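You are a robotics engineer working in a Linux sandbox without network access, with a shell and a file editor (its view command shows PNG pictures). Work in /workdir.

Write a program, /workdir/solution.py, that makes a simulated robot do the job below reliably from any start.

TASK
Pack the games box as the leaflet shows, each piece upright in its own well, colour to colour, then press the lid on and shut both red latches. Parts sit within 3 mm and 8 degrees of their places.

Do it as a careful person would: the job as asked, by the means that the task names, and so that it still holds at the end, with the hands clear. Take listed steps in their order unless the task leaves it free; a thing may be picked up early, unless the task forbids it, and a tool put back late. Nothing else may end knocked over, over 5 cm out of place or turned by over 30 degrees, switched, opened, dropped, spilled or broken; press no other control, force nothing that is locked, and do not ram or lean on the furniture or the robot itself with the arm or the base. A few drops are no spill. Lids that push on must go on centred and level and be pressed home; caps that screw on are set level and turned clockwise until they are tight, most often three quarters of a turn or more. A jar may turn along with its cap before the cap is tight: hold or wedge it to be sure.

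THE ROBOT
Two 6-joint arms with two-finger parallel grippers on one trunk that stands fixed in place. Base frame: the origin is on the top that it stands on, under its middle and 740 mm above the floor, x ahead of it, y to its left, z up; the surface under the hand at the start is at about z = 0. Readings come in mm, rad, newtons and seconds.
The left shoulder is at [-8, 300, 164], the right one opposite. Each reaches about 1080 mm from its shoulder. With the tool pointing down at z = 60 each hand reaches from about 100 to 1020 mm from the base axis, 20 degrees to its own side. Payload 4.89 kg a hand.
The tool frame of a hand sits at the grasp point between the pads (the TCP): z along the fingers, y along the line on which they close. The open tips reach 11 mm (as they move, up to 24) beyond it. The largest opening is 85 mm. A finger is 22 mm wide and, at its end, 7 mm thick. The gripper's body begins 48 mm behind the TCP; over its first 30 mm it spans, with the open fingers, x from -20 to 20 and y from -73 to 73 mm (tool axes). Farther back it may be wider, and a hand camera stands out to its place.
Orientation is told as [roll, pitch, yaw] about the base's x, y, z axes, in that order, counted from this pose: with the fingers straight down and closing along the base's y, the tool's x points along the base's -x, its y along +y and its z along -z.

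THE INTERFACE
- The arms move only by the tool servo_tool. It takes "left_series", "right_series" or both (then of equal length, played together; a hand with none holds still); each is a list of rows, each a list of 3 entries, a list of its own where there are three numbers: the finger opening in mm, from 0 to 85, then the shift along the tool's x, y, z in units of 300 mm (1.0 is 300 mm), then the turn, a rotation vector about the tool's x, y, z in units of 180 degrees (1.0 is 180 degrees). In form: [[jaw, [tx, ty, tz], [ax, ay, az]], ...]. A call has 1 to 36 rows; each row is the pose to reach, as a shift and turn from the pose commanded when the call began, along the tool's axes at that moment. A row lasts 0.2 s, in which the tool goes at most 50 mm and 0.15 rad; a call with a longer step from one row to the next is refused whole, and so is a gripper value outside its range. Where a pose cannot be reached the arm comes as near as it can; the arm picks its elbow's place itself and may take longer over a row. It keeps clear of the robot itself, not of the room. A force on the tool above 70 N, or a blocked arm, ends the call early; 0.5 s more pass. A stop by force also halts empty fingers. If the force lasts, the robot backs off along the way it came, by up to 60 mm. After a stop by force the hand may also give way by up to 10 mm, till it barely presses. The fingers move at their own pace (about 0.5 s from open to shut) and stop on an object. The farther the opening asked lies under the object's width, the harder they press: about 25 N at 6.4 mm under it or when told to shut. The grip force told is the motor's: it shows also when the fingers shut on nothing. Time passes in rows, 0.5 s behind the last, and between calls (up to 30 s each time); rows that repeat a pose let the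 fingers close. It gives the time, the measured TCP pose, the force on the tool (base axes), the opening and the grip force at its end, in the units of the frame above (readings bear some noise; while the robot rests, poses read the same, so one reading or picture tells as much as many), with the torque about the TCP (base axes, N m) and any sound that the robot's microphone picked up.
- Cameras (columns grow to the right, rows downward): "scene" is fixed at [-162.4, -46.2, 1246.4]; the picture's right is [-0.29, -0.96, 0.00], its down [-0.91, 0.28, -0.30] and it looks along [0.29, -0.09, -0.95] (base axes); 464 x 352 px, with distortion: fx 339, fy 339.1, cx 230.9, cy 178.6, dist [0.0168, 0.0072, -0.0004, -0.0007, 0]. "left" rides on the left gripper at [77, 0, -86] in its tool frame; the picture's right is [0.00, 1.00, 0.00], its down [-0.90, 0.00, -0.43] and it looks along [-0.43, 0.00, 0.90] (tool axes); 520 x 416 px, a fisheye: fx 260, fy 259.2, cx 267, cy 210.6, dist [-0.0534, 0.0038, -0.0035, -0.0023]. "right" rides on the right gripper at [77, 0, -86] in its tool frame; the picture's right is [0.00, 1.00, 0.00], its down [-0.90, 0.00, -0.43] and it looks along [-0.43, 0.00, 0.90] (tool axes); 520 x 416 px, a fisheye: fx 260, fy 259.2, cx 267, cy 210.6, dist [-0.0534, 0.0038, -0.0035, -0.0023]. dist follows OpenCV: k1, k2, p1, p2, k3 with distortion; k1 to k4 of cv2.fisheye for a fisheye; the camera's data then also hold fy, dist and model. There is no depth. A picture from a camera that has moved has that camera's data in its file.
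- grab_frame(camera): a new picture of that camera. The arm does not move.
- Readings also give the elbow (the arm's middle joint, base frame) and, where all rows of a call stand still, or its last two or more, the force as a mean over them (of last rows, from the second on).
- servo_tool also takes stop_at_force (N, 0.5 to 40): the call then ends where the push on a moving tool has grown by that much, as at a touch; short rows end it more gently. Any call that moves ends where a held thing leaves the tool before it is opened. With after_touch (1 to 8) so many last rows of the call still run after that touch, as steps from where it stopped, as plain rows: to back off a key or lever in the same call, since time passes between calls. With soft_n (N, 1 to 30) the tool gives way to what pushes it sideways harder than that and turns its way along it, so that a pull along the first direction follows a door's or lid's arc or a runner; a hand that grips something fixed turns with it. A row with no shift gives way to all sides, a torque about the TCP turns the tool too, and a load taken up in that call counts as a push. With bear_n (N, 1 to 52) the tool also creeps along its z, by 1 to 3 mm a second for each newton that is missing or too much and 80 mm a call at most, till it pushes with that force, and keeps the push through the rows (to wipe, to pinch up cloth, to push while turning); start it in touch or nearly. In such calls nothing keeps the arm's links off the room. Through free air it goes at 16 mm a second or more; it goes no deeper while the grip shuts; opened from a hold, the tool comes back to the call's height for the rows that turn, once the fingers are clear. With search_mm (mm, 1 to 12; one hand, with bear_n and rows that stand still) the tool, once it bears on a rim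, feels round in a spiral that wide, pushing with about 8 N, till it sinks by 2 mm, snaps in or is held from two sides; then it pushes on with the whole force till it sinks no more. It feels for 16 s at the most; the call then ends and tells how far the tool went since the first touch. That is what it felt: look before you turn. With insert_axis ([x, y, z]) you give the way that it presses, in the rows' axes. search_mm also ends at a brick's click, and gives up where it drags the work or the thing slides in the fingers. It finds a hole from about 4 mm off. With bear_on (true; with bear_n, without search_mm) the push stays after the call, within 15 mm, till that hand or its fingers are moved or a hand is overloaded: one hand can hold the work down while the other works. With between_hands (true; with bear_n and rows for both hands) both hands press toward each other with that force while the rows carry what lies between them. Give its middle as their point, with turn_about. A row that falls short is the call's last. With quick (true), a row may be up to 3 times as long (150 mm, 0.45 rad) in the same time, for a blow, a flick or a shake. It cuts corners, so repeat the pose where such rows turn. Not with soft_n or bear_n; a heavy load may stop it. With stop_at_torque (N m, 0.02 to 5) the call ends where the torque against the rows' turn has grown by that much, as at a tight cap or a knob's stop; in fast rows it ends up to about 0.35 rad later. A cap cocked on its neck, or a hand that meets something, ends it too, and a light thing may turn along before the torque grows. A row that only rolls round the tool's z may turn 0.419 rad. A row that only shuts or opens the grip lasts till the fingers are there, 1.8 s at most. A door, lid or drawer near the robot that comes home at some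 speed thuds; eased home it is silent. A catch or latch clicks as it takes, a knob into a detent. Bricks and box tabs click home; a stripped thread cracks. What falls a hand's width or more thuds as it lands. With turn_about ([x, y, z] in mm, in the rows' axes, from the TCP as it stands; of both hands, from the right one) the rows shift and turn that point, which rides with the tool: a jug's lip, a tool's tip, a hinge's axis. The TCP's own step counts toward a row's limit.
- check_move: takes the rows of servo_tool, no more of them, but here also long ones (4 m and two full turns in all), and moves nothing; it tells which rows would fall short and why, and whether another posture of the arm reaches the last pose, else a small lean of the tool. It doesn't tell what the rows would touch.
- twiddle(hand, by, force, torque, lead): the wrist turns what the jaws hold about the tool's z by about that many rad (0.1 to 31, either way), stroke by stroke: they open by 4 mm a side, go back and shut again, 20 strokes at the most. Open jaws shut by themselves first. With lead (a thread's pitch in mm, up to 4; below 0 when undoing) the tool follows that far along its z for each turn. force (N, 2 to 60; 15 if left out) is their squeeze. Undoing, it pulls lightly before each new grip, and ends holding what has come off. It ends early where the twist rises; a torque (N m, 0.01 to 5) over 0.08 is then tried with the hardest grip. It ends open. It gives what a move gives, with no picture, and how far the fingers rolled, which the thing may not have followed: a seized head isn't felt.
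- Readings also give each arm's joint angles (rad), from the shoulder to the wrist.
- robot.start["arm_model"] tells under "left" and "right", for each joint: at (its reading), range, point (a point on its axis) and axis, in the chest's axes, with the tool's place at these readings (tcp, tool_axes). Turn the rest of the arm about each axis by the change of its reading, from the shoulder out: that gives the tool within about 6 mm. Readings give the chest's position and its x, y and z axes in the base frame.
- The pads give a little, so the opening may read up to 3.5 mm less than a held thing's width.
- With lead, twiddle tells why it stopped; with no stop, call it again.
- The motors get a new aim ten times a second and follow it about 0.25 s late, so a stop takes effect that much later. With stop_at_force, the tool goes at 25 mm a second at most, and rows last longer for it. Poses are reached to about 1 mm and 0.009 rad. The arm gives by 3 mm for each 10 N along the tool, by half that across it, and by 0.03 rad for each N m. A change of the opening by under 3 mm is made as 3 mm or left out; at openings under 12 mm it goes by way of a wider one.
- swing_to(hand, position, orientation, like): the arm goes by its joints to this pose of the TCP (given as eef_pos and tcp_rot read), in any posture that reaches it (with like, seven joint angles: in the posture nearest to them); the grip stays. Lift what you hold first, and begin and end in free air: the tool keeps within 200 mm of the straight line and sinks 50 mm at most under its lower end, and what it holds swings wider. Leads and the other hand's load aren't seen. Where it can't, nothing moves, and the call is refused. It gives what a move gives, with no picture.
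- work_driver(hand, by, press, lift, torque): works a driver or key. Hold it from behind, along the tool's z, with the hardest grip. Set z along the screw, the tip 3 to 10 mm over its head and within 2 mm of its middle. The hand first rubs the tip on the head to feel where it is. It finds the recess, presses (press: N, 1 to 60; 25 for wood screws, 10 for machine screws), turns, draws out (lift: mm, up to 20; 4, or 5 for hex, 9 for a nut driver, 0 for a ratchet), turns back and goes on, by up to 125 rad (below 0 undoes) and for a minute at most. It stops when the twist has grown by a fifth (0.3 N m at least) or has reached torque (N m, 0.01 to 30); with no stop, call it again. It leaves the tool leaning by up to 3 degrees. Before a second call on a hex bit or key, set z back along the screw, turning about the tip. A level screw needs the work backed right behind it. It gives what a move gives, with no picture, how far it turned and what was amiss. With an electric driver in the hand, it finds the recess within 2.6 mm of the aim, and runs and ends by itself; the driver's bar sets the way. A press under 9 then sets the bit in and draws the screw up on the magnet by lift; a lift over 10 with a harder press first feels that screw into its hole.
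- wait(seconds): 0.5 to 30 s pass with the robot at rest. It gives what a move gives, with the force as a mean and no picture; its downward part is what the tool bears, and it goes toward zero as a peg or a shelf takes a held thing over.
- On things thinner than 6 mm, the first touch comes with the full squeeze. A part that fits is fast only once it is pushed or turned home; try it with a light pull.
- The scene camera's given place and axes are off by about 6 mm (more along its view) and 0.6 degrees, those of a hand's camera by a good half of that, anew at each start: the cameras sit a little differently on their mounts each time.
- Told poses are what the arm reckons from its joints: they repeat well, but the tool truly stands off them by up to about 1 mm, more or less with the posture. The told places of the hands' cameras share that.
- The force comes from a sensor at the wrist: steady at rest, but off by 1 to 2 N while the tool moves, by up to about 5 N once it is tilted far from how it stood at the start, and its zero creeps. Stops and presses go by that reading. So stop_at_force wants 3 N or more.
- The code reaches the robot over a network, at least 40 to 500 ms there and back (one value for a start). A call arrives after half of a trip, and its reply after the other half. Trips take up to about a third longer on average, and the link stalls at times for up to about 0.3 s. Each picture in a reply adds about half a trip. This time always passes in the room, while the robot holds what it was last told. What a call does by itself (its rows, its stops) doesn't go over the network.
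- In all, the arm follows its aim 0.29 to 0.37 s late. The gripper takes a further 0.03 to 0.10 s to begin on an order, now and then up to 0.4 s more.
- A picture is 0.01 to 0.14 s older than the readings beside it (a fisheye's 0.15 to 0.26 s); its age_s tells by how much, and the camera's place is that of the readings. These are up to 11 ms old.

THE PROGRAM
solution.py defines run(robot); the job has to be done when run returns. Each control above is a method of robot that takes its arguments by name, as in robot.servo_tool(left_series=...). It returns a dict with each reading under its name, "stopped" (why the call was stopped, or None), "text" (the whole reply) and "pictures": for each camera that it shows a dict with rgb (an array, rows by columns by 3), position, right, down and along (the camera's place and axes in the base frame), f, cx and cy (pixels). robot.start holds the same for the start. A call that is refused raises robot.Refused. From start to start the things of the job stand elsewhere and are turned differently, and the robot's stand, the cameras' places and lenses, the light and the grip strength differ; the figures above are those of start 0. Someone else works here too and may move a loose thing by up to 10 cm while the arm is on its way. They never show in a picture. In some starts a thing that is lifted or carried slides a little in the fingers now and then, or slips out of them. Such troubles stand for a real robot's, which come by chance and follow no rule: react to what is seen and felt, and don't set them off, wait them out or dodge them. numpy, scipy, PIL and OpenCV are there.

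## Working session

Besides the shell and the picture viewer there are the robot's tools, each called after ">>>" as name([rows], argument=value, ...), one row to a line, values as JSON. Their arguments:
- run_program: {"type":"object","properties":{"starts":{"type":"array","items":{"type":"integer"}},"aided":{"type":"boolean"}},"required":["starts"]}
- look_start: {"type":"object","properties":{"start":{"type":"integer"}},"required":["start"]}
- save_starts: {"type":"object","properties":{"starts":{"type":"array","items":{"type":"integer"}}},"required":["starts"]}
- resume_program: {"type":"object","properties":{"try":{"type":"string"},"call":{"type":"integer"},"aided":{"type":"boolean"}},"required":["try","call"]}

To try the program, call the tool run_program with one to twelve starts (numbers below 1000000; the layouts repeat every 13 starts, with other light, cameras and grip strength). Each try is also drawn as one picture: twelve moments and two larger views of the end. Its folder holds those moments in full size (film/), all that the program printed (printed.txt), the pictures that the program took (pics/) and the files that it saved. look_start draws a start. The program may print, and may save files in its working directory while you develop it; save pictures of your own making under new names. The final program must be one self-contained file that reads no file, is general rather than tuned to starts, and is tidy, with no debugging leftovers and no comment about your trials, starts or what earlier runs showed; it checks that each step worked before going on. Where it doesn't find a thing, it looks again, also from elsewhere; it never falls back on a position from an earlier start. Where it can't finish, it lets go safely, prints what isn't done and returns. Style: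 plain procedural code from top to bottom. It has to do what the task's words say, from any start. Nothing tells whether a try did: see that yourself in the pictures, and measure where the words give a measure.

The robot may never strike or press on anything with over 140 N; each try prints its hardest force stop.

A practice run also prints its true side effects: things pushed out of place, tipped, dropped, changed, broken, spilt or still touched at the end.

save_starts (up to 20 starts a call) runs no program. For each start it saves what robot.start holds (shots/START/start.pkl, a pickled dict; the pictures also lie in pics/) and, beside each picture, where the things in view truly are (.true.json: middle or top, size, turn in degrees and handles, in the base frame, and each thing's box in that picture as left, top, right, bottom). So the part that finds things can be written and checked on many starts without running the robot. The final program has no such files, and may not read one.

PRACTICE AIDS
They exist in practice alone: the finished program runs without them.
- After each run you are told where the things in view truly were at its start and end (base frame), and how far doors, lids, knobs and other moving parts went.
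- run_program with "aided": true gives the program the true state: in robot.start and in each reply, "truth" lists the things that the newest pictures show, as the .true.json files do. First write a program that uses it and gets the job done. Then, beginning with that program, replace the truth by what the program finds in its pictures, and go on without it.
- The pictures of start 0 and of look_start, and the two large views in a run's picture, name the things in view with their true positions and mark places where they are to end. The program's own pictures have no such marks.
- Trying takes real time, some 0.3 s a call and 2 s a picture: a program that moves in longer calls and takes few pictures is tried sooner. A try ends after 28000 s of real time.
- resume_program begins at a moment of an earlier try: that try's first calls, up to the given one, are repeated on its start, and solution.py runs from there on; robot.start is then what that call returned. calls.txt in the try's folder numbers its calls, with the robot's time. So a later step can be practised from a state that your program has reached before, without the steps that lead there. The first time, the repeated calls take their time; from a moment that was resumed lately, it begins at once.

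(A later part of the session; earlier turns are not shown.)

```bash
cd /workdir && sed -n 1,420p solution.py
```

```text
"""Pack the games box: insert, eleven pieces, lid and both latches.

Lengths are in mm and angles in degrees, in the robot's base frame. A hand's pose is
[x, y, z, yaw, lean, roll]: the fingers point down, turned by yaw about the vertical, leant about
the line on which they close and rolled across it. A thing's frame is (origin, axes).
"""
import re
from itertools import product

import cv2
import numpy as np
from scipy.ndimage import gaussian_filter1d
from scipy.optimize import least_squares
from scipy.spatial.transform import Rotation

# ---------------------------------------------------------------- the robot

SIDE = {"left": 1, "right": -1}
OTHER = {"left": "right", "right": "left"}
BASE = {"left": np.array([60.0, 420.0]), "right": np.array([60.0, -420.0])}
MAST = np.array([-40.0, 0.0])
SHOULDER_HEIGHT, ARM_OFFSET, WRIST_LINK, HAND_LENGTH = 164, 134, 100, 242
CAMERA_PLACE = np.array([77.0, 0.0, -86.0])
READY_HEADING, PARK_HEADING, PARK_RADIUS, PARK_HEIGHT = -10, 150, 420, 360
FAR_BOUND = 675
TABLE = np.array([[-56, -540], [FAR_BOUND, 540]])

# Hand places (x, y, yaw) that overlook the table, and nearer ones for a search.
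SURVEY = {"left": [(160, -180, -90), (400, -120, 0), (390, 300, 0)],
          "right": [(160, 170, 90), (420, 60, 0), (460, -300, 0)]}
SURVEY_HEIGHT = 320
SEARCH_PLACES = [(120, -220), (330, -350), (520, -280), (350, -100), (150, -60), (150, 190), (380, 130), (380, 370)]
HOVER, SPARE, RELEASE = 45, 15, 8
DARING, GOES, EXAMINATIONS = 30, 6, 14

# What is known at the moment: the last readings, the hand at work, the jaw orders, the
# corrections of the camera mounts, the frames of the things seen and what the hand carries.
state = {}


class Setback(Exception):
    """A step did not work out; the caller looks again and has another go."""


class OutOfReach(Setback):
    """The robot cannot follow a planned move; nothing has moved."""


# ---------------------------------------------------------------- geometry

def wrap(angle, period=360):
    return (angle + period / 2) % period - period / 2


def about_z(angle):
    return Rotation.from_euler("z", angle, degrees=True).as_matrix()


def flat_frame(x, y, z, yaw):
    return np.array([x, y, z], float), about_z(yaw)


def yaw_of(frame):
    return np.degrees(np.arctan2(frame[1][1, 0], frame[1][0, 0]))


def to_base(frame, points):
    return frame[0] + np.asarray(points, float) @ frame[1].T


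def to_local(frame, points):
    return (np.asarray(points, float) - frame[0]) @ frame[1]


def compose(outer, inner):
    return to_base(outer, inner[0]), outer[1] @ inner[1]


def relative(outer, frame):
    return to_local(outer, frame[0]), outer[1].T @ frame[1]


def turned(frame, angle):
    """The frame turned on the spot about the vertical."""
    return frame[0], about_z(angle) @ frame[1]


def tilt_of(frame):
    return np.degrees(np.arccos(np.clip(frame[1][2, 2], -1, 1)))


def hand_pose(x, y, z, yaw, lean=0):
    return np.array([x, y, z, yaw, lean, 0], float)


def tool_axes(poses):
    return Rotation.from_euler("xyz", np.asarray(poses)[..., :2:-1], degrees=True).as_matrix() * [-1, 1, -1]


def tool_frame(pose):
    return np.array(pose[:3], float), tool_axes(pose)


def pose_of(frame):
    place, axes = frame
    angles = [np.arctan2(-axes[..., 1, 0], -axes[..., 0, 0]), np.arcsin(axes[..., 2, 0].clip(-1, 1)),
              np.arctan2(axes[..., 2, 1], -axes[..., 2, 2])]
    return np.concatenate([place, np.degrees(np.stack(angles, -1))], -1)


def pose_for(goal, grip):
    """The pose of the hand that brings a thing, held in this frame of the tool, to the goal."""
    return pose_of(compose(goal, relative(grip, flat_frame(0, 0, 0, 0))))


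def shifted(pose, x=0.0, y=0.0, z=0.0):
    return np.asarray(pose, float) + [x, y, z, 0, 0, 0]


def solid(frame, middle, half, radius=0.0):
    """A prism in a frame; its plan is a rectangle with corners of that radius."""
    return to_base(frame, middle), frame[1], np.array(half, float), radius


def post(x, y, radius, bottom, top):
    return solid(flat_frame(x, y, 0, 0), [0, 0, (bottom + top) / 2],
                 [radius, radius, (top - bottom) / 2], radius)


def distance_to(solids, points):
    """Signed distance from each point to the nearest of the solids."""
    nearest = np.full(points.shape[:-1], 1e3)
    for middle, axes, half, radius in solids:
        q = np.abs((points - middle) @ axes) - half
        x, y, z = q[..., 0] + radius, q[..., 1] + radius, q[..., 2]
        plan = np.hypot(np.maximum(x, 0), np.maximum(y, 0)) + np.minimum(np.maximum(x, y), 0) - radius
        gap = np.hypot(np.maximum(plan, 0), np.maximum(z, 0)) + np.minimum(np.maximum(plan, z), 0)
        nearest = np.minimum(nearest, gap)
    return nearest


# ---------------------------------------------------------------- the things

# Colours as two tints relative to the table top, with the least and the most brightness.
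COLOURS = {
    "table": (0, 0, 0, 9), "wood": (0.06, 0.12, 0.25, 9), "brown": (0.23, 0.22, 0, 0.55),
    "white": (-0.05, -0.17, 0.45, 9), "pink": (0.025, -0.14, 0.5, 9), "red": (0.7, 0.35, 0.15, 9),
    "orange": (0.42, 0.57, 0.28, 9), "yellow": (0.15, 0.65, 0.3, 9), "lime": (-0.17, 0.91, 0.2, 9),
    "green": (-0.48, 0.04, 0.12, 9), "teal": (-0.54, -0.54, 0.2, 9), "blue": (-0.18, -0.78, 0.12, 9),
    "purple": (0.15, -0.63, 0.2, 9),
}
TINTS = np.array([[1, -1, 0], [1, 1, -2]]) / np.sqrt([[2], [6]])

# The pieces in the leaflet's order: kind, colour and the place of the well in the insert.
PIECES = {
    "first die": ("die", "white", (-82, 0)), "second die": ("die", "white", (82, 0)),
    "purple tub": ("tub", "purple", (45, 0)), "orange tub": ("tub", "orange", (-45, 0)),
    "blue pawn": ("pawn", "blue", (66, -47)), "green pawn": ("pawn", "green", (22, -47)),
    "yellow pawn": ("pawn", "yellow", (-22, -47)), "red pawn": ("pawn", "red", (-66, -47)),
    "shaker": ("shaker", "brown", (66, 44)), "timer": ("timer", "teal", (-70, 45)),
    "card pack": ("cards", "blue", (-4, 45)),
}
# Half length, half width, height and corner radius; the origin is the middle of the foot.
SIZES = {
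    "die": (11, 11, 22, 2), "tub": (13.5, 13.5, 34, 13.5), "pawn": (10, 10, 41, 10),
    "shaker": (17, 17, 40, 17), "timer": (12, 12, 42, 12), "cards": (31, 8, 42, 1),
    "insert": (104.5, 70, 14, 22), "box": (130, 92, 58, 40), "lid": (134, 96, 19, 42),
}
WELLS = {"die": (11.7, 11.7, 0), "tub": (13.6, 13.6, 13.6), "pawn": (10.5, 10.5, 10.5),
         "shaker": (17.7, 17.7, 17.7), "timer": (12.7, 12.7, 12.7), "cards": (31.8, 8.8, 0)}
RINGS = {"tub": 18, "pawn": 14.9}
SYMMETRY = {"die": 90, "cards": 180, "insert": 180, "lid": 180}
# How a thing is held: its width there, the height of the finger tips, and how far off its middle at most.
GRIPS = {"die": (22, 12.5, 11), "tub": (27, 16, 6), "pawn": (14, 15, 6), "shaker": (34, 18, 6),
         "timer": (24, 18, 6), "cards": (16, 18, 22), "insert": (12, 18, 0), "lid": (27, 10.2, 40)}
# By how much a fallen thing may be tipped over, and a piece also when it is propped up in the box.
TILTS = {"die": (0, 45), "tub": (0, 90, 180), "insert": (0, 12, 24), "lid": (0, 12, 24, 36)}
PROPPED_TILTS = {"die": (22,), "pawn": (30, 60, 120, 150), "tub": (30, 60, 120, 150)}
BOX_FLOOR, WELL_DEPTH, LID_SEAT, STRAP_HEIGHT, INSERT_LEEWAY = 4, 10, 45.5, 18.5, 2
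HINGE_X, HINGE_Z, LATCH_HALF_WIDTH, HOOK_HEIGHT, LATCH_OPEN = 137, 38, 43.4, 26.3, 118
# The way of the finger tip's edge round a hinge while it shuts the latch: mm outward and upward.
LATCH_PATH = [(37, -32), (30.6, -32), (29.9, -26.4), (28.3, -20), (26.5, -14), (26, -8.3), (24.7, -2.8), (22.7, 2.4),
              (20, 7), (17, 11), (13.2, 14.3), (10, 16.4), (6, 18), (2.5, 18.7), (-0.5, 19)]
LEAFLET_HALF_WIDTH, LEAFLET_LENGTH, LEAFLET_SLOPE = 210, 297, 63
DISH_RADIUS, DISH_HEIGHT = 59, 32


def kind_of(name):
    return PIECES[name][0] if name in PIECES else name


def rounded(half_x, half_y, radius, *heights):
    """Points round a rectangle with rounded corners, at each of the heights."""
    angles = np.radians(np.concatenate([np.linspace(0, 90, 10) + 90 * k for k in range(4)]))
    corners = np.repeat([[1, 1], [-1, 1], [-1, -1], [1, -1]], 10, axis=0)
    plan = corners * [half_x - radius, half_y - radius] + radius * np.c_[np.cos(angles), np.sin(angles)]
    return np.vstack([np.c_[plan, np.full(len(plan), z)] for z in heights])


def disc(radius, *heights):
    return rounded(radius, radius, radius, *heights)


def sphere(radius, height):
    return np.vstack([disc(radius * np.cos(a), height + radius * np.sin(a)) for a in np.linspace(-1.4, 1.4, 11)])


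def latch_frame(box, end, angle):
    """The frame of a latch that stands open by the angle: on its hinge, x outward when shut."""
    hinge = compose(box, flat_frame(end * HINGE_X, 0, HINGE_Z, 90 - 90 * end))
    return compose(hinge, (np.zeros(3), Rotation.from_euler("y", angle, degrees=True).as_matrix()))


def parts_of(name):
    """The look of a thing, as convex parts: (points, colour, colour around it)."""
    kind = kind_of(name)
    if name in PIECES:
        shapes = {"die": [rounded(10.9, 10.9, 2, 1, 21.2)], "cards": [rounded(30.7, 7.8, 0, 1, 41.8)],
                  "tub": [disc(13.25, 27, 34), disc(13.3, 12.4, 24)], "shaker": [disc(16.9, 0.8, 40)],
                  "timer": [disc(11.3, 35, 42), disc(11.8, 2.5, 5)],
                  "pawn": [disc(9.6, 1, 12), disc(5.5, 12, 30), sphere(7, 33.8)]}
        return [(points, PIECES[name][1], "table") for points in shapes[kind]]
    if kind == "insert":
        parts = [(rounded(104.5, 70, 22, 0, 14), "wood", None)]
        for piece, (shape, colour, (x, y)) in PIECES.items():
            if shape in RINGS:
                parts.append((disc(RINGS[shape], 14) + [x, y, 0], colour, "wood"))
            if piece not in state["packed"]:
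                parts.append((rounded(*WELLS[shape], 14) + [x, y, 0], "shade", "wood"))
        return parts
    if kind == "box":
        latch = [[x, s * LATCH_HALF_WIDTH, z] for x, z in ((1.5, -2.5), (2.8, 25.8), (-14.6, 26.6)) for s in (-1, 1)]
        hinges = [latch_frame(flat_frame(0, 0, 0, 0), end, LATCH_OPEN) for end in (-1, 1)]
        latches = [(to_base(hinge, latch), "red", "table") for hinge in hinges]
        return [(rounded(128.8, 90.9, 40, 45, 58), "white", "table"), *latches]
    if kind == "lid":
        return [(rounded(132.7, 94.9, 42.5, 8, 18.6), "pink", "table"),
                (rounded(57.6, 13.2, 0, 15, 17.1), "red", "pink")]
    return [(sphere(33, 38), "lime", "table")]


def balls_of(name):
    """Balls [x, y, z, radius] in a thing's frame that line its sides."""
    half_x, half_y, height, corner = SIZES[kind_of(name)]
    radius = min(half_x, half_y, height / 2)
    levels = np.linspace(radius, height - radius, int(np.ceil(height / radius)) - 1)
    ring = rounded(half_x - radius, half_y - radius, max(corner - radius, 0), 0)
    ring = np.vstack([ring, ring[:1]])
    along = np.append(0, np.cumsum(np.linalg.norm(np.diff(ring, axis=0), axis=1)))
    stations = np.linspace(0, along[-1], int(along[-1] / max(radius, 14)) + 1, endpoint=False)
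    plan = np.c_[np.interp(stations, along, ring[:, 0]), np.interp(stations, along, ring[:, 1])]
    return np.array([[x, y, z, radius + (corner < radius) * 2] for x, y in plan for z in levels])


def solids_of(name, frame):
    """What the hand has to keep clear of."""
    if name == "leaflet":
        sheet = compose(frame, (np.zeros(3), Rotation.from_euler("y", 90 - LEAFLET_SLOPE, degrees=True).as_matrix()))
        return [solid(sheet, [60, 0, LEAFLET_LENGTH / 2], [60, LEAFLET_HALF_WIDTH, LEAFLET_LENGTH / 2])]
    if name == "ball":
        return [post(*frame[0][:2], DISH_RADIUS, 0, DISH_HEIGHT), post(*frame[0][:2], 42, 0, 73)]
    half_x, half_y, height, corner = SIZES[kind_of(name)]
    if name == "box":
        return [part for s in (-1, 1) for part in (
            solid(frame, [0, s * (half_y - 5), height - 9], [half_x, 5, 9]),
            solid(frame, [s * (half_x - 5), 0, height - 9], [5, half_y, 9]),
            solid(frame, [0, s * (half_y - 9), 20], [half_x - 8, 4, 20]),
            solid(frame, [s * (half_x - 10), 0, 20], [5, half_y - 8, 20]),
            solid(frame, [s * (HINGE_X + 12), 0, HINGE_Z - 5], [19, LATCH_HALF_WIDTH, 9]))]
    if name == "insert":
        return [solid(frame, [0, 0, 2], [half_x, half_y, 2], corner), solid(frame, [0, 0, 26], [15, 6, 12])]
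    if kind_of(name) == "pawn":
        return [solid(frame, [0, 0, 7], [half_x, half_y, 7], corner), solid(frame, [0, 0, 27], [7.5, 7.5, 14], 7.5)]
    return [solid(frame, [0, 0, height / 2], [half_x, half_y, height / 2], corner)]


def half_sizes(name):
    return np.multiply(SIZES[kind_of(name)][:3], [1, 1, 0.5])


def middle_of(name, frame):
    return to_base(frame, half_sizes(name) * [0, 0, 1])


def resting_frame(half, place, axes):
    return place + [0, 0, np.abs(axes[2]) @ half] - half[2] * axes[:, 2], axes


def resting_frames(name, place, tilt, step, spins=(0, 90, 180, 270)):
    """Frames in which a thing, tipped over by that angle, rests on the place."""
    angles = [[spin, tilt, yaw] for spin in (spins if tilt % 180 else [0]) for yaw in range(0, 360, step)]
    stances = Rotation.from_euler("zyz", angles, degrees=True).as_matrix()
    return [resting_frame(half_sizes(name), place, axes) for axes in stances]


def well_frame(name):
    return compose(frame_of("insert"), flat_frame(*PIECES[name][2], SIZES["insert"][2] - WELL_DEPTH, 0))


def frame_of(name):
    """Where a thing is now, as far as is known."""
    if name == state["held"]:
        return compose(measured_frame(state["hand"]), state["grip"])
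    return well_frame(name) if name in state["packed"] else state["things"][name]


def obstacles(*without):
    return [part for name in state["things"] if name != state["held"] and name not in without
            for part in solids_of(name, frame_of(name))]


def moved_balls(frame, balls):
    return np.c_[to_base(frame, balls[:, :3]), balls[:, 3]]


def carried_balls():
    return state["held"] and moved_balls(state["grip"], balls_of(state["held"]))


# ---------------------------------------------------------------- pictures

def look(robot, hand):
    """A picture from a hand at rest. Its camera's place also tells the bias of the hand's readings."""
    state["reading"] = robot.wait(seconds=0.5)
    picture = robot.grab_frame(camera=hand)["pictures"][hand]
    place, axes = measured_frame(hand)
    state["pictures"][hand] += 1
    state["bias"][hand] += (picture["position"] - place - axes @ CAMERA_PLACE) / state["pictures"][hand]
    return dict(picture, hand=hand, rgb=picture["rgb"].astype(np.float32),
                axes=np.array([picture["right"], picture["down"], picture["along"]]),
                balls=moved_balls(measured_frame(hand), hand_balls(measured_width(hand))))


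def pixels(view, points, mount=None):
    """Where points show in a hand camera's fisheye picture."""
    mount = state["mount"][view["hand"]] if mount is None else mount
    q = ((points - view["position"]) @ view["axes"].T - mount[:3]) @ Rotation.from_rotvec(mount[3:]).as_matrix()
    off = np.hypot(q[..., 0], q[..., 1]) + 1e-9
    angle = np.minimum(np.arctan2(off, q[..., 2]), 1.3)
    bent = angle * np.polyval([*view["dist"][3::-1], 1], angle ** 2) / off
    return np.stack([view["f"] * bent * q[..., 0] + view["cx"], view["fy"] * bent * q[..., 1] + view["cy"]], -1)


def eye_of(view):
    return view["position"] + state["mount"][view["hand"]][:3] @ view["axes"]


def flattened(view, points, level):
    """Where the lines of sight to the points meet the level plane at that height."""
    eye = eye_of(view)
    return eye[:2] + (points[..., :2] - eye[:2]) * (eye[2] - level) / np.maximum(eye[2] - points[..., 2:], 5)


def in_picture(view, places, margin=0):
    rows, columns = view["rgb"].shape[:2]
    u, v = places[..., 0], places[..., 1]
    return ((np.minimum(u, columns - 1 - u) > margin) & (np.minimum(v, rows - 1 - v) > margin)
            & (np.hypot(u - view["cx"], v - view["cy"]) < view["f"] - margin))


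def colours_at(view, places):
    """Colours at these places of the picture; the table top gives 1, 1, 1."""
    places = places.astype(np.float32)
    colours = cv2.remap(view["rgb"], places[..., 0], places[..., 1], cv2.INTER_CUBIC)
    return colours * in_picture(view, places)[..., None] / state["table"][view["hand"]]


def table_colour(views):
    """The colour of the table top in one camera's wide views."""
    ground = np.mgrid[0:450:6, -350:350:6, 0:1].reshape(3, -1).T.astype(float)
    samples = []
    for view in views:
        u, v = pixels(view, ground[unhidden(view, ground)]).astype(int).T
        samples.append(view["rgb"][v, u] + 1)
    samples = np.vstack(samples)
    brightness = samples.mean(1, keepdims=True)
    return np.median(samples / brightness, axis=0) * np.median(brightness)


def seen_past(view, points, balls):
    """Which points lie behind none of the balls."""
    eye = eye_of(view)
    rays = points - eye
    lengths = np.linalg.norm(rays, axis=1, keepdims=True)
    ahead = (rays / lengths) @ (balls[:, :3] - eye).T
    aside = np.sqrt(np.maximum(((balls[:, :3] - eye) ** 2).sum(1) - ahead ** 2, 0))
    return ~((aside < balls[:, 3] + 0.008 * ahead) & (ahead > 0) & (ahead < lengths + 0.5 * balls[:, 3])).any(1)


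def unhidden(view, points, but=None):
    """Which points lie in the picture and not behind the hand or a piece."""
    pieces = [moved_balls(frame_of(name), balls_of(name)) for name in PIECES if name in state["things"] and name != but]
    return seen_past(view, points, np.vstack([view["balls"], *pieces])) & in_picture(view, pixels(view, points), 5)


def likeness(colours, colour):
    """From 0 to 1, how well each of the colours fits a named one."""
    *tint, darkest, brightest = COLOURS[colour]
    brightness = colours.mean(-1)
    strength = np.hypot(*tint)
    origin = np.array([-0.03, -0.08]) if strength > 0.3 else np.zeros(2)
    seen, wanted = colours @ TINTS.T / (brightness[..., None] + 0.08) - origin, tint - origin
    along = seen @ wanted / (wanted @ wanted)
    across = np.abs(seen @ [wanted[1], -wanted[0]]) / np.linalg.norm(wanted)
    fits = [(along - 0.3) / 0.3, 2 - across / (0.03 + 0.05 * min(strength / 0.5, 1)), (2.6 - along) / 0.6,
            (brightness - darkest) / 0.1, (brightest - brightness) / 0.1]
    return np.clip(np.min(fits, axis=0), 0, 1).astype(np.float32)


def overhead(view, middle, level, cells, cell):
    """The picture redrawn as a square map of the level plane at that height."""
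    offsets = np.arange(-cells, cells + 1) * cell
    grid = np.stack(np.broadcast_arrays(middle[0] + offsets, middle[1] + offsets[:, None], level), -1)
    return cv2.GaussianBlur(colours_at(view, pixels(view, grid)), (0, 0), 0.7)


def shape_scores(view, name, frames, reach, cell):
    """Slide a thing's coloured shape over the picture, from each of the frames by up to reach.

    A shape scores for its colour inside it and loses for that colour just outside it.
```

```bash
cd /workdir && sed -n 420,900p solution.py
```

```text
    A shape scores for its colour inside it and loses for that colour just outside it.
    """
    parts = [part for part in parts_of(name) if part[1] in COLOURS]
    level = to_base(frames[0], parts[-1][0].mean(0))[2]
    middle = frames[0][0][:2]
    shapes = [[flattened(view, to_base(frame, part[0]), level) - middle for part in parts] for frame in frames]
    band = max(int(round(5 / cell)), 2)
    half = int(min(max(np.abs(flat).max() for shape in shapes for flat in shape), 300) / cell) + band + 1
    colours = overhead(view, middle, level, half + int(reach / cell), cell)
    maps = {colour: likeness(colours, colour) for _, colour, _ in parts}
    numbers = {colour: number for number, colour in enumerate(maps, 1)}
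    scores = []
    for shape in shapes:
        canvas = np.zeros((2 * half + 1, 2 * half + 1), np.uint8)
        for flat, (_, colour, _) in zip(shape, parts):
            corners = cv2.convexHull(np.round((flat / cell + half) * 16).astype(np.int32))
            cv2.fillConvexPoly(canvas, corners, numbers[colour], shift=4)
        total = 1
        for colour, number in numbers.items():
            inside = (canvas == number).astype(np.float32)
            around = cv2.dilate(inside, np.ones((2 * band + 1, 2 * band + 1))) - inside
            kernel = inside / max(inside.sum(), 1) - around / max(around.sum(), 1)
            total = total * np.maximum(cv2.matchTemplate(maps[colour], kernel, cv2.TM_CCORR), 0.02) ** (1 / len(maps))
        scores.append(total)
    return np.array(scores)


def match(views, name, frames, reach, cell):
    """The best score over all the views together, and the frame that gives it."""
    scores = sum(shape_scores(view, name, frames, reach, cell) for view in views) / len(views)
    best, row, column = np.unravel_index(scores.argmax(), scores.shape)
    shift = (np.array([column, row]) - int(reach / cell)) * cell
    return scores.max(), (frames[best][0] + np.append(shift, 0), frames[best][1])


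def outline(view, name, frame):
    """Points on a thing's visible outlines: in its frame, their normals in the picture, and contrasts."""
    parts = [part for part in parts_of(name) if part[2]]
    spacing = 2.5 * eye_of(view)[2] / view["f"]
    hulls, found = [], []
    for points, _, _ in parts:
        flat = flattened(view, to_base(frame, points), 0)
        order = cv2.convexHull(flat.astype(np.float32), returnPoints=False)[:, 0]
        order = np.append(order, order[0])
        hulls.append((points[order], flat[order]))
    for k, ((corners, flat), (_, colour, around)) in enumerate(zip(hulls, parts)):
        along = np.append(0, np.cumsum(np.linalg.norm(np.diff(flat, axis=0), axis=1) + 1e-6))
        stations = np.arange(spacing / 2, along[-1], spacing)
        points, before, after = (np.stack([np.interp(stations + step, along, c) for c in corners.T], 1)
                                 for step in (0, -0.3 * spacing, 0.3 * spacing))
        keep = np.ones(len(points), bool)
        seen = flattened(view, to_base(frame, points), 0)
        for j, (_, other) in enumerate(hulls):
            if j != k and around == "table":
                keep &= [cv2.pointPolygonTest(other.astype(np.float32), tuple(p), True) < -spacing / 2 for p in seen]
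        tangents = pixels(view, to_base(frame, after)) - pixels(view, to_base(frame, before))
        normals = tangents[:, ::-1] * [-1, 1] / (np.linalg.norm(tangents, axis=1, keepdims=True) + 1e-9)
        if colour in ("shade", "brown"):
            contrast = -np.ones(3)
        else:
            step = np.subtract(COLOURS[colour][:2], COLOURS[around][:2])
            contrast = step @ TINTS / np.linalg.norm(step) / min(np.linalg.norm(step), 0.4)
        found.append(np.hstack([points, normals, np.tile(contrast, (len(points), 1))])[keep])
    found = np.vstack(found)
    found = found[unhidden(view, to_base(frame, found[:, :3]), name)]
    if name in PIECES and "box" in state["things"]:
        found = found[in_sight(view, to_base(frame, found[:, :3]), solids_of("box", frame_of("box")))]
    return found[:, :3], found[:, 3:5], found[:, 5:]


def find_edges(view, name, frame, reach):
    """Look across a thing's outlines for their edges: points, normals, places found, weights."""
    points, normals, contrasts = outline(view, name, frame)
    if not len(points):
        return points, normals, normals, np.zeros(0)
    starts = pixels(view, to_base(frame, points))
    steps = np.arange(-reach - 1, reach + 1.01, 0.25)
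    colours = colours_at(view, starts[:, None] + steps[:, None] * normals[:, None])
    signal = (colours * contrasts[:, None]).sum(2) / (colours.mean(2).max(1, keepdims=True) + 0.08)
    fall = -4 * gaussian_filter1d(signal, 3, axis=1, order=1, mode="nearest")
    peak = (fall * np.exp(-0.3 * (steps / reach) ** 2))[:, 4:-4].argmax(1) + 4
    before, top, after = (fall[np.arange(len(peak)), peak + k] for k in (-1, 0, 1))
    offsets = steps[peak] + 0.25 * np.clip((after - before) / np.maximum(4 * top - 2 * before - 2 * after, 1e-6), -1, 1)
    weights = np.clip((top - 0.06) / 0.14, 0, 1) * (top >= 0.98 * np.maximum(before, after))
    return points, normals, starts + offsets[:, None] * normals, weights


def edge_misses(view, frame, edges, mount=None):
    points, normals, places, _ = edges
    return ((pixels(view, to_base(frame, points), mount) - places) * normals).sum(1)


def nudged(frame, change, axes=np.eye(3)):
    """A frame shifted along, and turned in degrees about, these axes."""
    return frame[0] + axes @ change[:3], Rotation.from_rotvec(axes @ change[3:], degrees=True).as_matrix() @ frame[1]


def fit(views, name, frame, leeway=(20, 20, 0, 0, 0, 20), axes=np.eye(3), reaches=(5, 3, 2)):
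    """Pull a thing's outlines onto the pictures' edges, moving it within the leeway.

    Returns the frame, the share of the outlines that lies on edges, and each view's edges.
    """
    leeway, change = np.array(leeway, float), np.zeros(6)

    def misses(c):
        return np.concatenate([edge_misses(view, nudged(frame, c * leeway, axes), e) for view, e in zip(views, edges)])

    for reach in reaches:
        edges = [find_edges(view, name, nudged(frame, change * leeway, axes), reach) for view in views]
        weights = np.concatenate([e[3] for e in edges])
        if weights.sum() < 5:
            return frame, 0.0, edges
        change = least_squares(lambda c: np.append(weights * misses(c), 0.5 * c), change,
                               loss="cauchy", f_scale=reach / 4, max_nfev=12).x
    return nudged(frame, change * leeway, axes), np.mean((np.abs(misses(change)) < 0.8) & (weights > 0.2)), edges


def mount_from(views, frame):
    """The camera's offset on its mount that makes several views of the insert agree.

    Returns the offset, the insert's frame, and the share of the edges that then fit.
    """
    edges = []
    for view in views:
        turns = [nudged(frame, np.array([0, 0, 0, 0, 0, turn])) for turn in range(-6, 7, 2)]
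        edges += fit([view], "insert", match([view], "insert", turns, 30, 2)[1], (20, 20, 8, 2, 2, 20))[2]

    def insert_at(c):
        return nudged(frame, np.array([c[6], c[7], 0, 0, 0, c[8]]))

    def misses(c):
        return np.concatenate([e[3] * edge_misses(view, insert_at(c), e, c[:6]) for view, e in zip(views, edges)])

    c = np.zeros(9)
    for scale in (5, 0.4):
        c = least_squares(lambda c: np.r_[misses(c), c[:3] / 10, c[3:6] * 60], c,
                          loss="cauchy", f_scale=scale, x_scale="jac").x
    good = (np.abs(misses(c)) < 0.6) & (np.concatenate([e[3] for e in edges]) > 0.2)
    return c[:6], insert_at(c), min(part.mean() for part in np.split(good, np.cumsum([len(e[3]) for e in edges])[:-1]))


# ---------------------------------------------------------------- finding things

def open_line(points, eyes, solids):
    """Which lines from the points to the eyes pass through none of the solids."""
    rays = points[..., None, :] + np.linspace(-0.02, 0.7, 50)[:, None] * (eyes - points)[..., None, :]
    return distance_to(solids, rays).min(-1) > 0


def in_sight(view, points, solids):
    """Which points lie over the table, in the picture, and behind none of the solids."""
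    over_table = np.all((points[:, :2] > TABLE[0]) & (points[:, :2] < TABLE[1]), axis=1)
    return over_table & in_picture(view, pixels(view, points), 5) & open_line(points, eye_of(view), solids)


def shows_pips(view, frame):
    """Dark spots on top tell a die from a glint."""
    top = np.stack(np.broadcast_arrays(*np.meshgrid(np.arange(-10, 11), np.arange(-10, 11)), 22), -1)
    places = pixels(view, to_base(frame, top))
    light = cv2.GaussianBlur(colours_at(view, places).mean(2), (0, 0), 1)
    dips = light / (cv2.morphologyEx(light, cv2.MORPH_CLOSE, np.ones((9, 9))) + 0.01)
    return in_picture(view, places, 2).all() and dips[3:-3, 3:-3].min() < 0.88


def spots_of(view, name):
    """The places that show a patch of a piece's colour, apart from those on the hand itself."""
    eye = eye_of(view)
    cell = eye[2] / 200
    alike = likeness(overhead(view, eye, 20, 270, cell), PIECES[name][1])
    spots = cv2.GaussianBlur(alike, (0, 0), 5 / cell) - cv2.GaussianBlur(alike, (0, 0), 18 / cell)
    rows, columns = np.nonzero((spots > 0.15) & (spots == cv2.dilate(spots, np.ones((int(30 / cell),) * 2))))
    places = np.c_[eye[:2] + (np.c_[columns, rows] - 270) * cell, np.full(len(rows), 20.0)]
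    places = places[np.argsort(-spots[rows, columns])]
    places = places[seen_past(view, places, view["balls"] + [0, 0, 0, 4])]
    twins = [(middle, axes, half + 7, radius) for other in PIECES
             if other != name and other in state["things"] and PIECES[other][1] == PIECES[name][1]
             for middle, axes, half, radius in solids_of(other, frame_of(other))]
    return places[in_sight(view, places + [0, 0, 4], obstacles(name) + robot_feet() + twins)][:6]


def sightings(view, name, places, least_support=0):
    """Where near these places a piece may stand in this view: (score, frame)."""
    kind, found = kind_of(name), []
    for x, y, _ in places:
        turns = range(0, SYMMETRY[kind], 6) if kind in SYMMETRY else [0]
        reach = 34 if kind in ("cards", "timer") else 20
        score, frame = match([view], name, [flat_frame(x, y, 0, turn) for turn in turns], reach, eye_of(view)[2] / 285)
        if score > 0.25 and all(gap_between(frame, other) > 8 for _, other in found):
            frame, support, _ = fit([view], name, frame, (20, 20, 0, 0, 0, 20 * (kind in SYMMETRY)), reaches=(3, 2, 2))
            if kind != "die" or shows_pips(view, frame):
                found.append((score * max(support, least_support), frame))
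    return found


def gap_between(a, b):
    return np.linalg.norm(a[0][:2] - b[0][:2])


def find_piece(name, views):
    """Note the place on which the views agree best. Tells whether there is one."""
    found = [sighting for view in views for sighting in sightings(view, name, spots_of(view, name), 0.5)]
    votes = [score + sum(s for s, other in found if gap_between(frame, other) < 18) for score, frame in found]
    if max(votes, default=0) > 0.6:
        state["things"][name] = found[np.argmax(votes)][1]
    return max(votes, default=0) > 0.6


def piece_seen_again(view, name):
    """Correct a standing piece's frame by a close view, also if it was moved. Tells whether it shows."""
    known = frame_of(name)
    nearby = [place for place in spots_of(view, name) if np.linalg.norm((place - known[0])[:2]) < 150]
    found = [(score - 0.001 * gap_between(frame, known) + 0.1 * (gap_between(frame, known) < 10), frame)
             for score, frame in sightings(view, name, [known[0], *nearby])]
    score, frame = max(found, key=lambda sighting: sighting[0], default=(0, None))
    if score > 0.3:
        state["things"][name] = frame
    return score > 0.3


def likelihood(score, support):
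    """How much speaks for a large thing: its colours, and more so an outline that lies on edges."""
    return score * support ** 0.5 + max(support - 0.5, 0) / 2


def table_grid(low, high):
    """Points 3 mm apart on the table top, between two corners."""
    return np.mgrid[low[0]:high[0]:3, low[1]:high[1]:3, 0:1][..., 0].transpose(1, 2, 0).astype(float)


def leaflet_marks(points):
    """Weights for points in the leaflet's frame that test each half of its foot and each corner for a white edge."""
    inward, along = points[..., 0], points[..., 1]
    beyond = np.abs(along) - LEAFLET_HALF_WIDTH
    foot = np.sign(inward) * (np.abs(inward) < 15) * (beyond < 0)
    corners = -np.sign(beyond) * (np.abs(beyond) < 20) * (np.abs(inward - 10) < 10)
    return [np.float32(4 * marks * (side * along > 0) / np.abs(marks).sum())
            for marks in (foot, corners) for side in (-1, 1)]


def find_leaflet(views):
    """Note where the leaflet stands on the far half of the table. Tells whether the views together show it."""
    reach, yaws = np.array([126, LEAFLET_HALF_WIDTH + 30]), range(-25, 26)
    patch, ground = table_grid(-reach, reach), table_grid([FAR_BOUND / 2, TABLE[0, 1]] - reach, TABLE[1] + reach)
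    shows = np.array([unhidden(view, ground.reshape(-1, 3)).reshape(ground.shape[:2]) for view in views])
    whites = np.array([likeness(colours_at(view, pixels(view, ground)), "white") for view in views])
    white = np.float32((whites * shows).sum(0) / shows.sum(0).clip(1))
    scores = np.prod([[cv2.matchTemplate(white, marks, cv2.TM_CCORR).clip(0) ** 0.25
                       for marks in leaflet_marks(patch @ about_z(yaw))] for yaw in yaws], axis=1)
    best, row, column = np.unravel_index(scores.argmax(), scores.shape)
    if scores.max() > 0.3:
        state["things"]["leaflet"] = flat_frame(*ground[row, column] - patch[0, 0], yaws[best])
    return scores.max() > 0.3


def find_large(name, views):
    """Note the frame of the insert, box, lid or ball. Tells whether a view shows it."""
    turns = {"insert": range(0, 360, 6), "ball": [0]}.get(name, range(0, 180, 6))
    level = frame_of(name)[0][2] if name in state["things"] else 0
    least, found = 0.1 if name == "insert" else 0.2, []
    for view in views:
        eye = eye_of(view)
        score, frame = match([view], name, [flat_frame(eye[0], eye[1], level, turn) for turn in turns], 0.8 * eye[2], 4)
        if score > least / 3 and np.all((frame[0][:2] > TABLE[0]) & (frame[0][:2] < TABLE[1])):
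            score, frame = match([view], name, [turned(frame, turn) for turn in (-4, -2, 0, 2, 4)], 24, 2)
            frame, support, _ = fit([view], name, frame, reaches=(6, 3, 2))
            found.append((likelihood(score, support), frame))
    score, frame = max(found, key=lambda sighting: sighting[0], default=(0, None))
    if score > least:
        state["things"][name] = frame
    return score > least


def levels_under(name, place):
    """The heights at which a fallen thing may rest there."""
    if name not in PIECES:
        return [0, SIZES["box"][2]]
    return [frame_of(carrier)[0][2] + height for carrier, height in (("insert", 14), ("insert", 4), ("lid", 14))
            if np.all(np.abs(to_local(frame_of(carrier), place)[:2]) < SIZES[carrier][:2])] or [0]


def stances_seen(views, name, place):
    """How well each way of lying near this place fits the views: (score, frame)."""
    kind = kind_of(name)
    spins = {"insert": (0, 90, 180, 270), "lid": (0, 90), "cards": (0, 90)}.get(kind, [0])
    reach, cell = (20, eye_of(views[0])[2] / 200) if name in PIECES else (160, 5)
    levels = levels_under(name, place)
    propped = PROPPED_TILTS.get(kind, (30, 60)) if name in PIECES and min(levels) > 0 and len(views) > 1 else ()
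    leeway = (20, 20, 10, 15, 15, 20) if len(views) > 1 else (20, 20, 0, 0, 0, 20)
    reaches = (7, 5, 3, 2) if propped else (4, 3, 2) if name in PIECES else (12, 8, 5, 3, 2)
    for tilt in TILTS.get(kind, (0, 90)) + propped:
        for level in levels:
            frames = resting_frames(name, np.append(place[:2], level), tilt, 12, spins)
            score, frame = match(views, name, frames, reach, cell)
            frame, support, _ = fit(views, name, frame, leeway, reaches=reaches)
            yield score * support ** 0.5 if name in PIECES else likelihood(score, support), frame
            if name not in PIECES and support > 0.75:
                return


def lettering():
    """The word on the card pack, drawn at two pixels to the mm."""
    canvas = cv2.putText(np.zeros((200, 600), np.uint8), "CARDS", (20, 150), cv2.FONT_HERSHEY_SIMPLEX, 5, 255, 22)
    left, top, width, height = cv2.boundingRect(canvas)
    word = cv2.resize(canvas[top:top + height, left:left + width], (77, 19), interpolation=cv2.INTER_AREA)
    return cv2.GaussianBlur(word.astype(np.float32), (0, 0), 1)


def top_evidence(view, name, frame):
    """How much a view speaks for the top of a piece being where the frame has it."""
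    kind, sight = kind_of(name), to_local(frame, eye_of(view)) - half_sizes(name) * [0, 0, 1]
    sight /= np.linalg.norm(sight)

    def colours(x, y, z):
        return colours_at(view, pixels(view, to_base(frame, np.stack(np.broadcast_arrays(x, y, z), -1))))

    near, row = np.linspace(-2, 2, 5), np.linspace(-2, 2, 5)[:, None]
    if kind == "tub":
        return likeness(colours(*(13 * sight[:2] / np.hypot(*sight[:2])), 6 + row), "white").mean()
    if kind == "shaker":
        return sight[2] * np.clip(2 - 22 * colours(3 * near, 3 * row, 40 * (sight[2] > 0)).mean(), -1, 1)
    if kind == "timer" and abs(sight[2]) < 0.4:
        sand, glass = (colours(near, row, z).mean((0, 1)) for z in (13, 29))
        return 10 * (sand / sand.mean() - glass / glass.mean()) @ TINTS[1]
    if kind == "die" and sight[2] > 0.35:
        light = colours(5.3 * np.arange(-1, 2), 5.3 * np.arange(-1, 2)[:, None], 22).mean(2).ravel()
        return max((light[1::2].min() - light[::2].max()) / (light.max() + 0.01) - 0.15, -0.1)
    if kind == "cards" and abs(sight[1]) > 0.3:
        face = np.sign(sight[1])
        light = colours(face * np.arange(22, -22, -0.5), face * 8, np.arange(28, 14, -0.5)[:, None]).mean(2)
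        return cv2.matchTemplate(light.astype(np.float32), lettering(), cv2.TM_CCOEFF_NORMED).max()
    return 0


def right_way_round(views, name, frame):
    """Of the frames that give a piece the same outline, the one whose top the views show."""
    kind = kind_of(name)
    pivot = np.array([0, 0, 23.2 if kind == "tub" else half_sizes(name)[2]])
    turns = [(0, 0), (180, 0), (90, 0), (-90, 0), (0, 90), (0, -90)][:{"pawn": 1, "die": 6}.get(kind, 2)]
    frames = [compose(frame, (pivot - axes @ pivot, axes))
              for axes in Rotation.from_euler("xy", turns, degrees=True).as_matrix()]
    return max(frames, key=lambda f: np.mean([top_evidence(view, name, f) for view in views]) + 0.01 * f[1][2, 2])


def tidied(name, frame):
    """Drop what is only noise in a fallen thing's frame: a slight tilt, a round piece's spin."""
    middle, axis = middle_of(name, frame), frame[1][:, 2]
    if tilt_of(frame) < (12 if name in PIECES else 3):
        level = min([0, *levels_under(name, middle)], key=lambda height: abs(height - frame[0][2]))
        return flat_frame(*middle[:2], level if abs(level - frame[0][2]) < 4 else frame[0][2], yaw_of(frame))
    if kind_of(name) in SYMMETRY:
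        return frame
    return frame[0], Rotation.from_euler("yz", [np.arccos(axis[2]), np.arctan2(axis[1], axis[0])]).as_matrix()


def find_fallen(name, views, within=np.inf):
    """Note the frame of a thing that may lie any way up. Tells whether the views show it."""
    known = middle_of(name, frame_of(name))
    places, found = [] if name in PIECES else [known], []
    for place in (place for view in views if name in PIECES for place in spots_of(view, name)):
        if np.linalg.norm((place - known)[:2]) < within and all(np.linalg.norm(place - other) > 20 for other in places):
            places.append(place)
    for place in places:
        if name in PIECES:
            showing = [view for view in views if in_sight(view, place[None] + [0, 0, 4], obstacles(name))[0]]
        else:
            showing = [view for view in views if np.linalg.norm((eye_of(view) - place)[:2]) < 150]
        for score, frame in stances_seen(showing, name, place) if showing else ():
            upright = flat_frame(*middle_of(name, frame) - [0, 0, 11], yaw_of(frame))
            if kind_of(name) != "die" or any(shows_pips(view, upright) for view in showing):
                found.append((score, frame))
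    score, frame = max(found, key=lambda stance: stance[0], default=(0, None))
    least = 0.12 if name == "insert" else 0.3
    if score > least:
        state["things"][name] = tidied(name, right_way_round(views, name, frame) if name in PIECES else frame)
    return score > least


def find(name, views):
    upset = name in state["upset"]
    if name == "leaflet":
        return find_leaflet(views)
    if name in PIECES:
        return find_fallen(name, views) if upset else find_piece(name, views)
    return find_large(name, views[-1:] if upset else views) or upset and find_fallen(name, views[-2:])


def seen_again(view, name):
    """Correct a thing's frame by a close view, also if it was moved. Tells whether it shows."""
    if name in PIECES:
        return piece_seen_again(view, name)
    believed = frame_of(name)
    for searched in (False, True):
        if searched and not find_large(name, [view]):
            break
        frame, support, edges = fit([view], name, frame_of(name))
        if support > (0.6 if searched or gap_between(frame, believed) > 1.5 else 0.4) and len(edges[0][0]) > 80:
            state["things"][name] = frame
            return True
    state["things"][name] = believed
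    return False


def label_end(view):
    """-1 or 1: the end of the empty box that bears the pale green label."""
    patch = np.stack(np.broadcast_arrays(*np.meshgrid(np.arange(60, 81), np.arange(-14, 15)), 2), -1)
    ends = [colours_at(view, pixels(view, to_base(frame_of("box"), patch * [end, 1, 1]))).mean((0, 1))
            for end in (-1, 1)]
    return -1 if ends[0][0] / ends[0][1] < ends[1][0] / ends[1][1] else 1


# ---------------------------------------------------------------- clearance and routes

def tip_reach(opening):
    """How far the finger tips stand beyond the grasp point."""
    return np.sqrt(57.15 ** 2 - (opening / 2 - 5.4) ** 2) - 32.5


def tip_drop(opening, lean):
    """How far the lowest corner of a leaning hand's finger tips lies under the grasp point."""
    return tip_reach(opening) * np.cos(np.radians(lean)) + 11 * abs(np.sin(np.radians(lean)))


def hand_balls(opening):
    """Balls [x, y, z, radius] in the tool frame that cover fingers, body and camera."""
    tip, inner = tip_reach(opening), opening / 2
    balls = [[0, 0, -105, 42], [0, 0, -145, 42], [0, 0, -190, 42], [55, 0, -120, 25]]
    for s in (-1, 1):
        balls += [[x, s * (inner + 4), tip - back, 4] for x in (-7, 7) for back in (4, 12, 20, 28)]
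        balls += [[x, s * (inner + out), tip - back, radius] for x in (-6, 6)
                  for out, back, radius in ((7, 35, 7), (13, 46, 11), (22, 52, 9))]
        balls += [[0, s * 18, -70, 22], [0, s * 50, -68, 16], [0, s * 50, -88, 19], [82, s * 10, -102, 22]]
    return np.array(balls, float)


def arm_directions(hand, wrists):
    """Heading of the arm's plane for these wrist places, and the unit vectors out and inward."""
    offset = wrists[..., :2] - BASE[hand]
    swing = np.arcsin(np.minimum(ARM_OFFSET / np.linalg.norm(offset, axis=-1), 1))
    heading = np.arctan2(offset[..., 1], offset[..., 0]) + SIDE[hand] * swing
    c, s, zero = np.cos(heading), np.sin(heading), np.zeros_like(heading)
    return np.degrees(heading), np.stack([c, s, zero], -1), SIDE[hand] * np.stack([s, -c, zero], -1)


def robot_feet():
    """The arms' bases and the camera mast between them."""
    bracket = solid(flat_frame(0, 0, 0, 0), [-12, 0, 80], [68, 22, 36], 10)
    bases = [post(*base, 92, 0, 125) for base in BASE.values()]
    return [*bases, post(0, 0, 46, 0, 45), post(-10, 0, 28, 0, 500), bracket]


def fixed_solids(hand):
    """The robot's fixed parts, the other arm where it is parked, and what lies beyond the table."""
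    other = OTHER[hand]
    outward = about_z(SIDE[other] * PARK_HEADING)
    shoulder = BASE[other] - SIDE[other] * ARM_OFFSET * outward[:2, 1]
    elbow = BASE[other] - 75 * outward[:2, 0]
    return [*robot_feet(), post(*BASE[other], 76, 0, 235), post(*shoulder, 75, 100, 680),
            post(*(shoulder + elbow - BASE[other]), 65, 300, 680), post(*elbow, 80, 480, 680),
            solid(flat_frame(FAR_BOUND, 0, 0, 0), [100, 0, 500], [100, 1500, 600])]


def margins(hand, poses, opening, solids, load=None):
    """For each pose, the mm to spare towards the ends of the arm's reach, the robot itself and the solids."""
    poses = np.atleast_2d(poses)
    axes = tool_axes(poses)
    tips, palms, wrists = (poses[:, :3] - back * axes[:, :, 2] for back in (0, HAND_LENGTH / 2, HAND_LENGTH))
    _, out, inward = arm_directions(hand, wrists)
    link = SIDE[hand] * np.cross(inward, axes[:, :, 2])
    link /= np.linalg.norm(link, axis=1, keepdims=True)
    joint = wrists - WRIST_LINK * link
    arm = np.stack([wrists, joint, joint - 50 * link, joint - 125 * inward, joint - 175 * inward], 1)
    balls = hand_balls(opening) if load is None else np.vstack([hand_balls(opening), load])
    points = tips[:, None] + np.einsum("nij,kj->nki", axes, balls[:, :3])

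    shoulder = np.append(BASE[hand], SHOULDER_HEIGHT)
    span = np.linalg.norm(joint - ARM_OFFSET * inward - shoulder, axis=1)
    roll = np.degrees(np.arccos(np.clip(-(axes[:, :, 0] * link).sum(1), -1, 1)))
    barred = [np.linalg.norm(np.c_[tips - pose[:3], 2 * wrap(poses[:, 3:] - pose[3:])], axis=1) - 30
              for pose in state["barred"][hand]]
    reach = np.min([815 - span, span - 152, np.linalg.norm(wrists[:, :2] - BASE[hand], axis=1) - 160,
                    5 * (172 - roll), *barred], axis=0)
```

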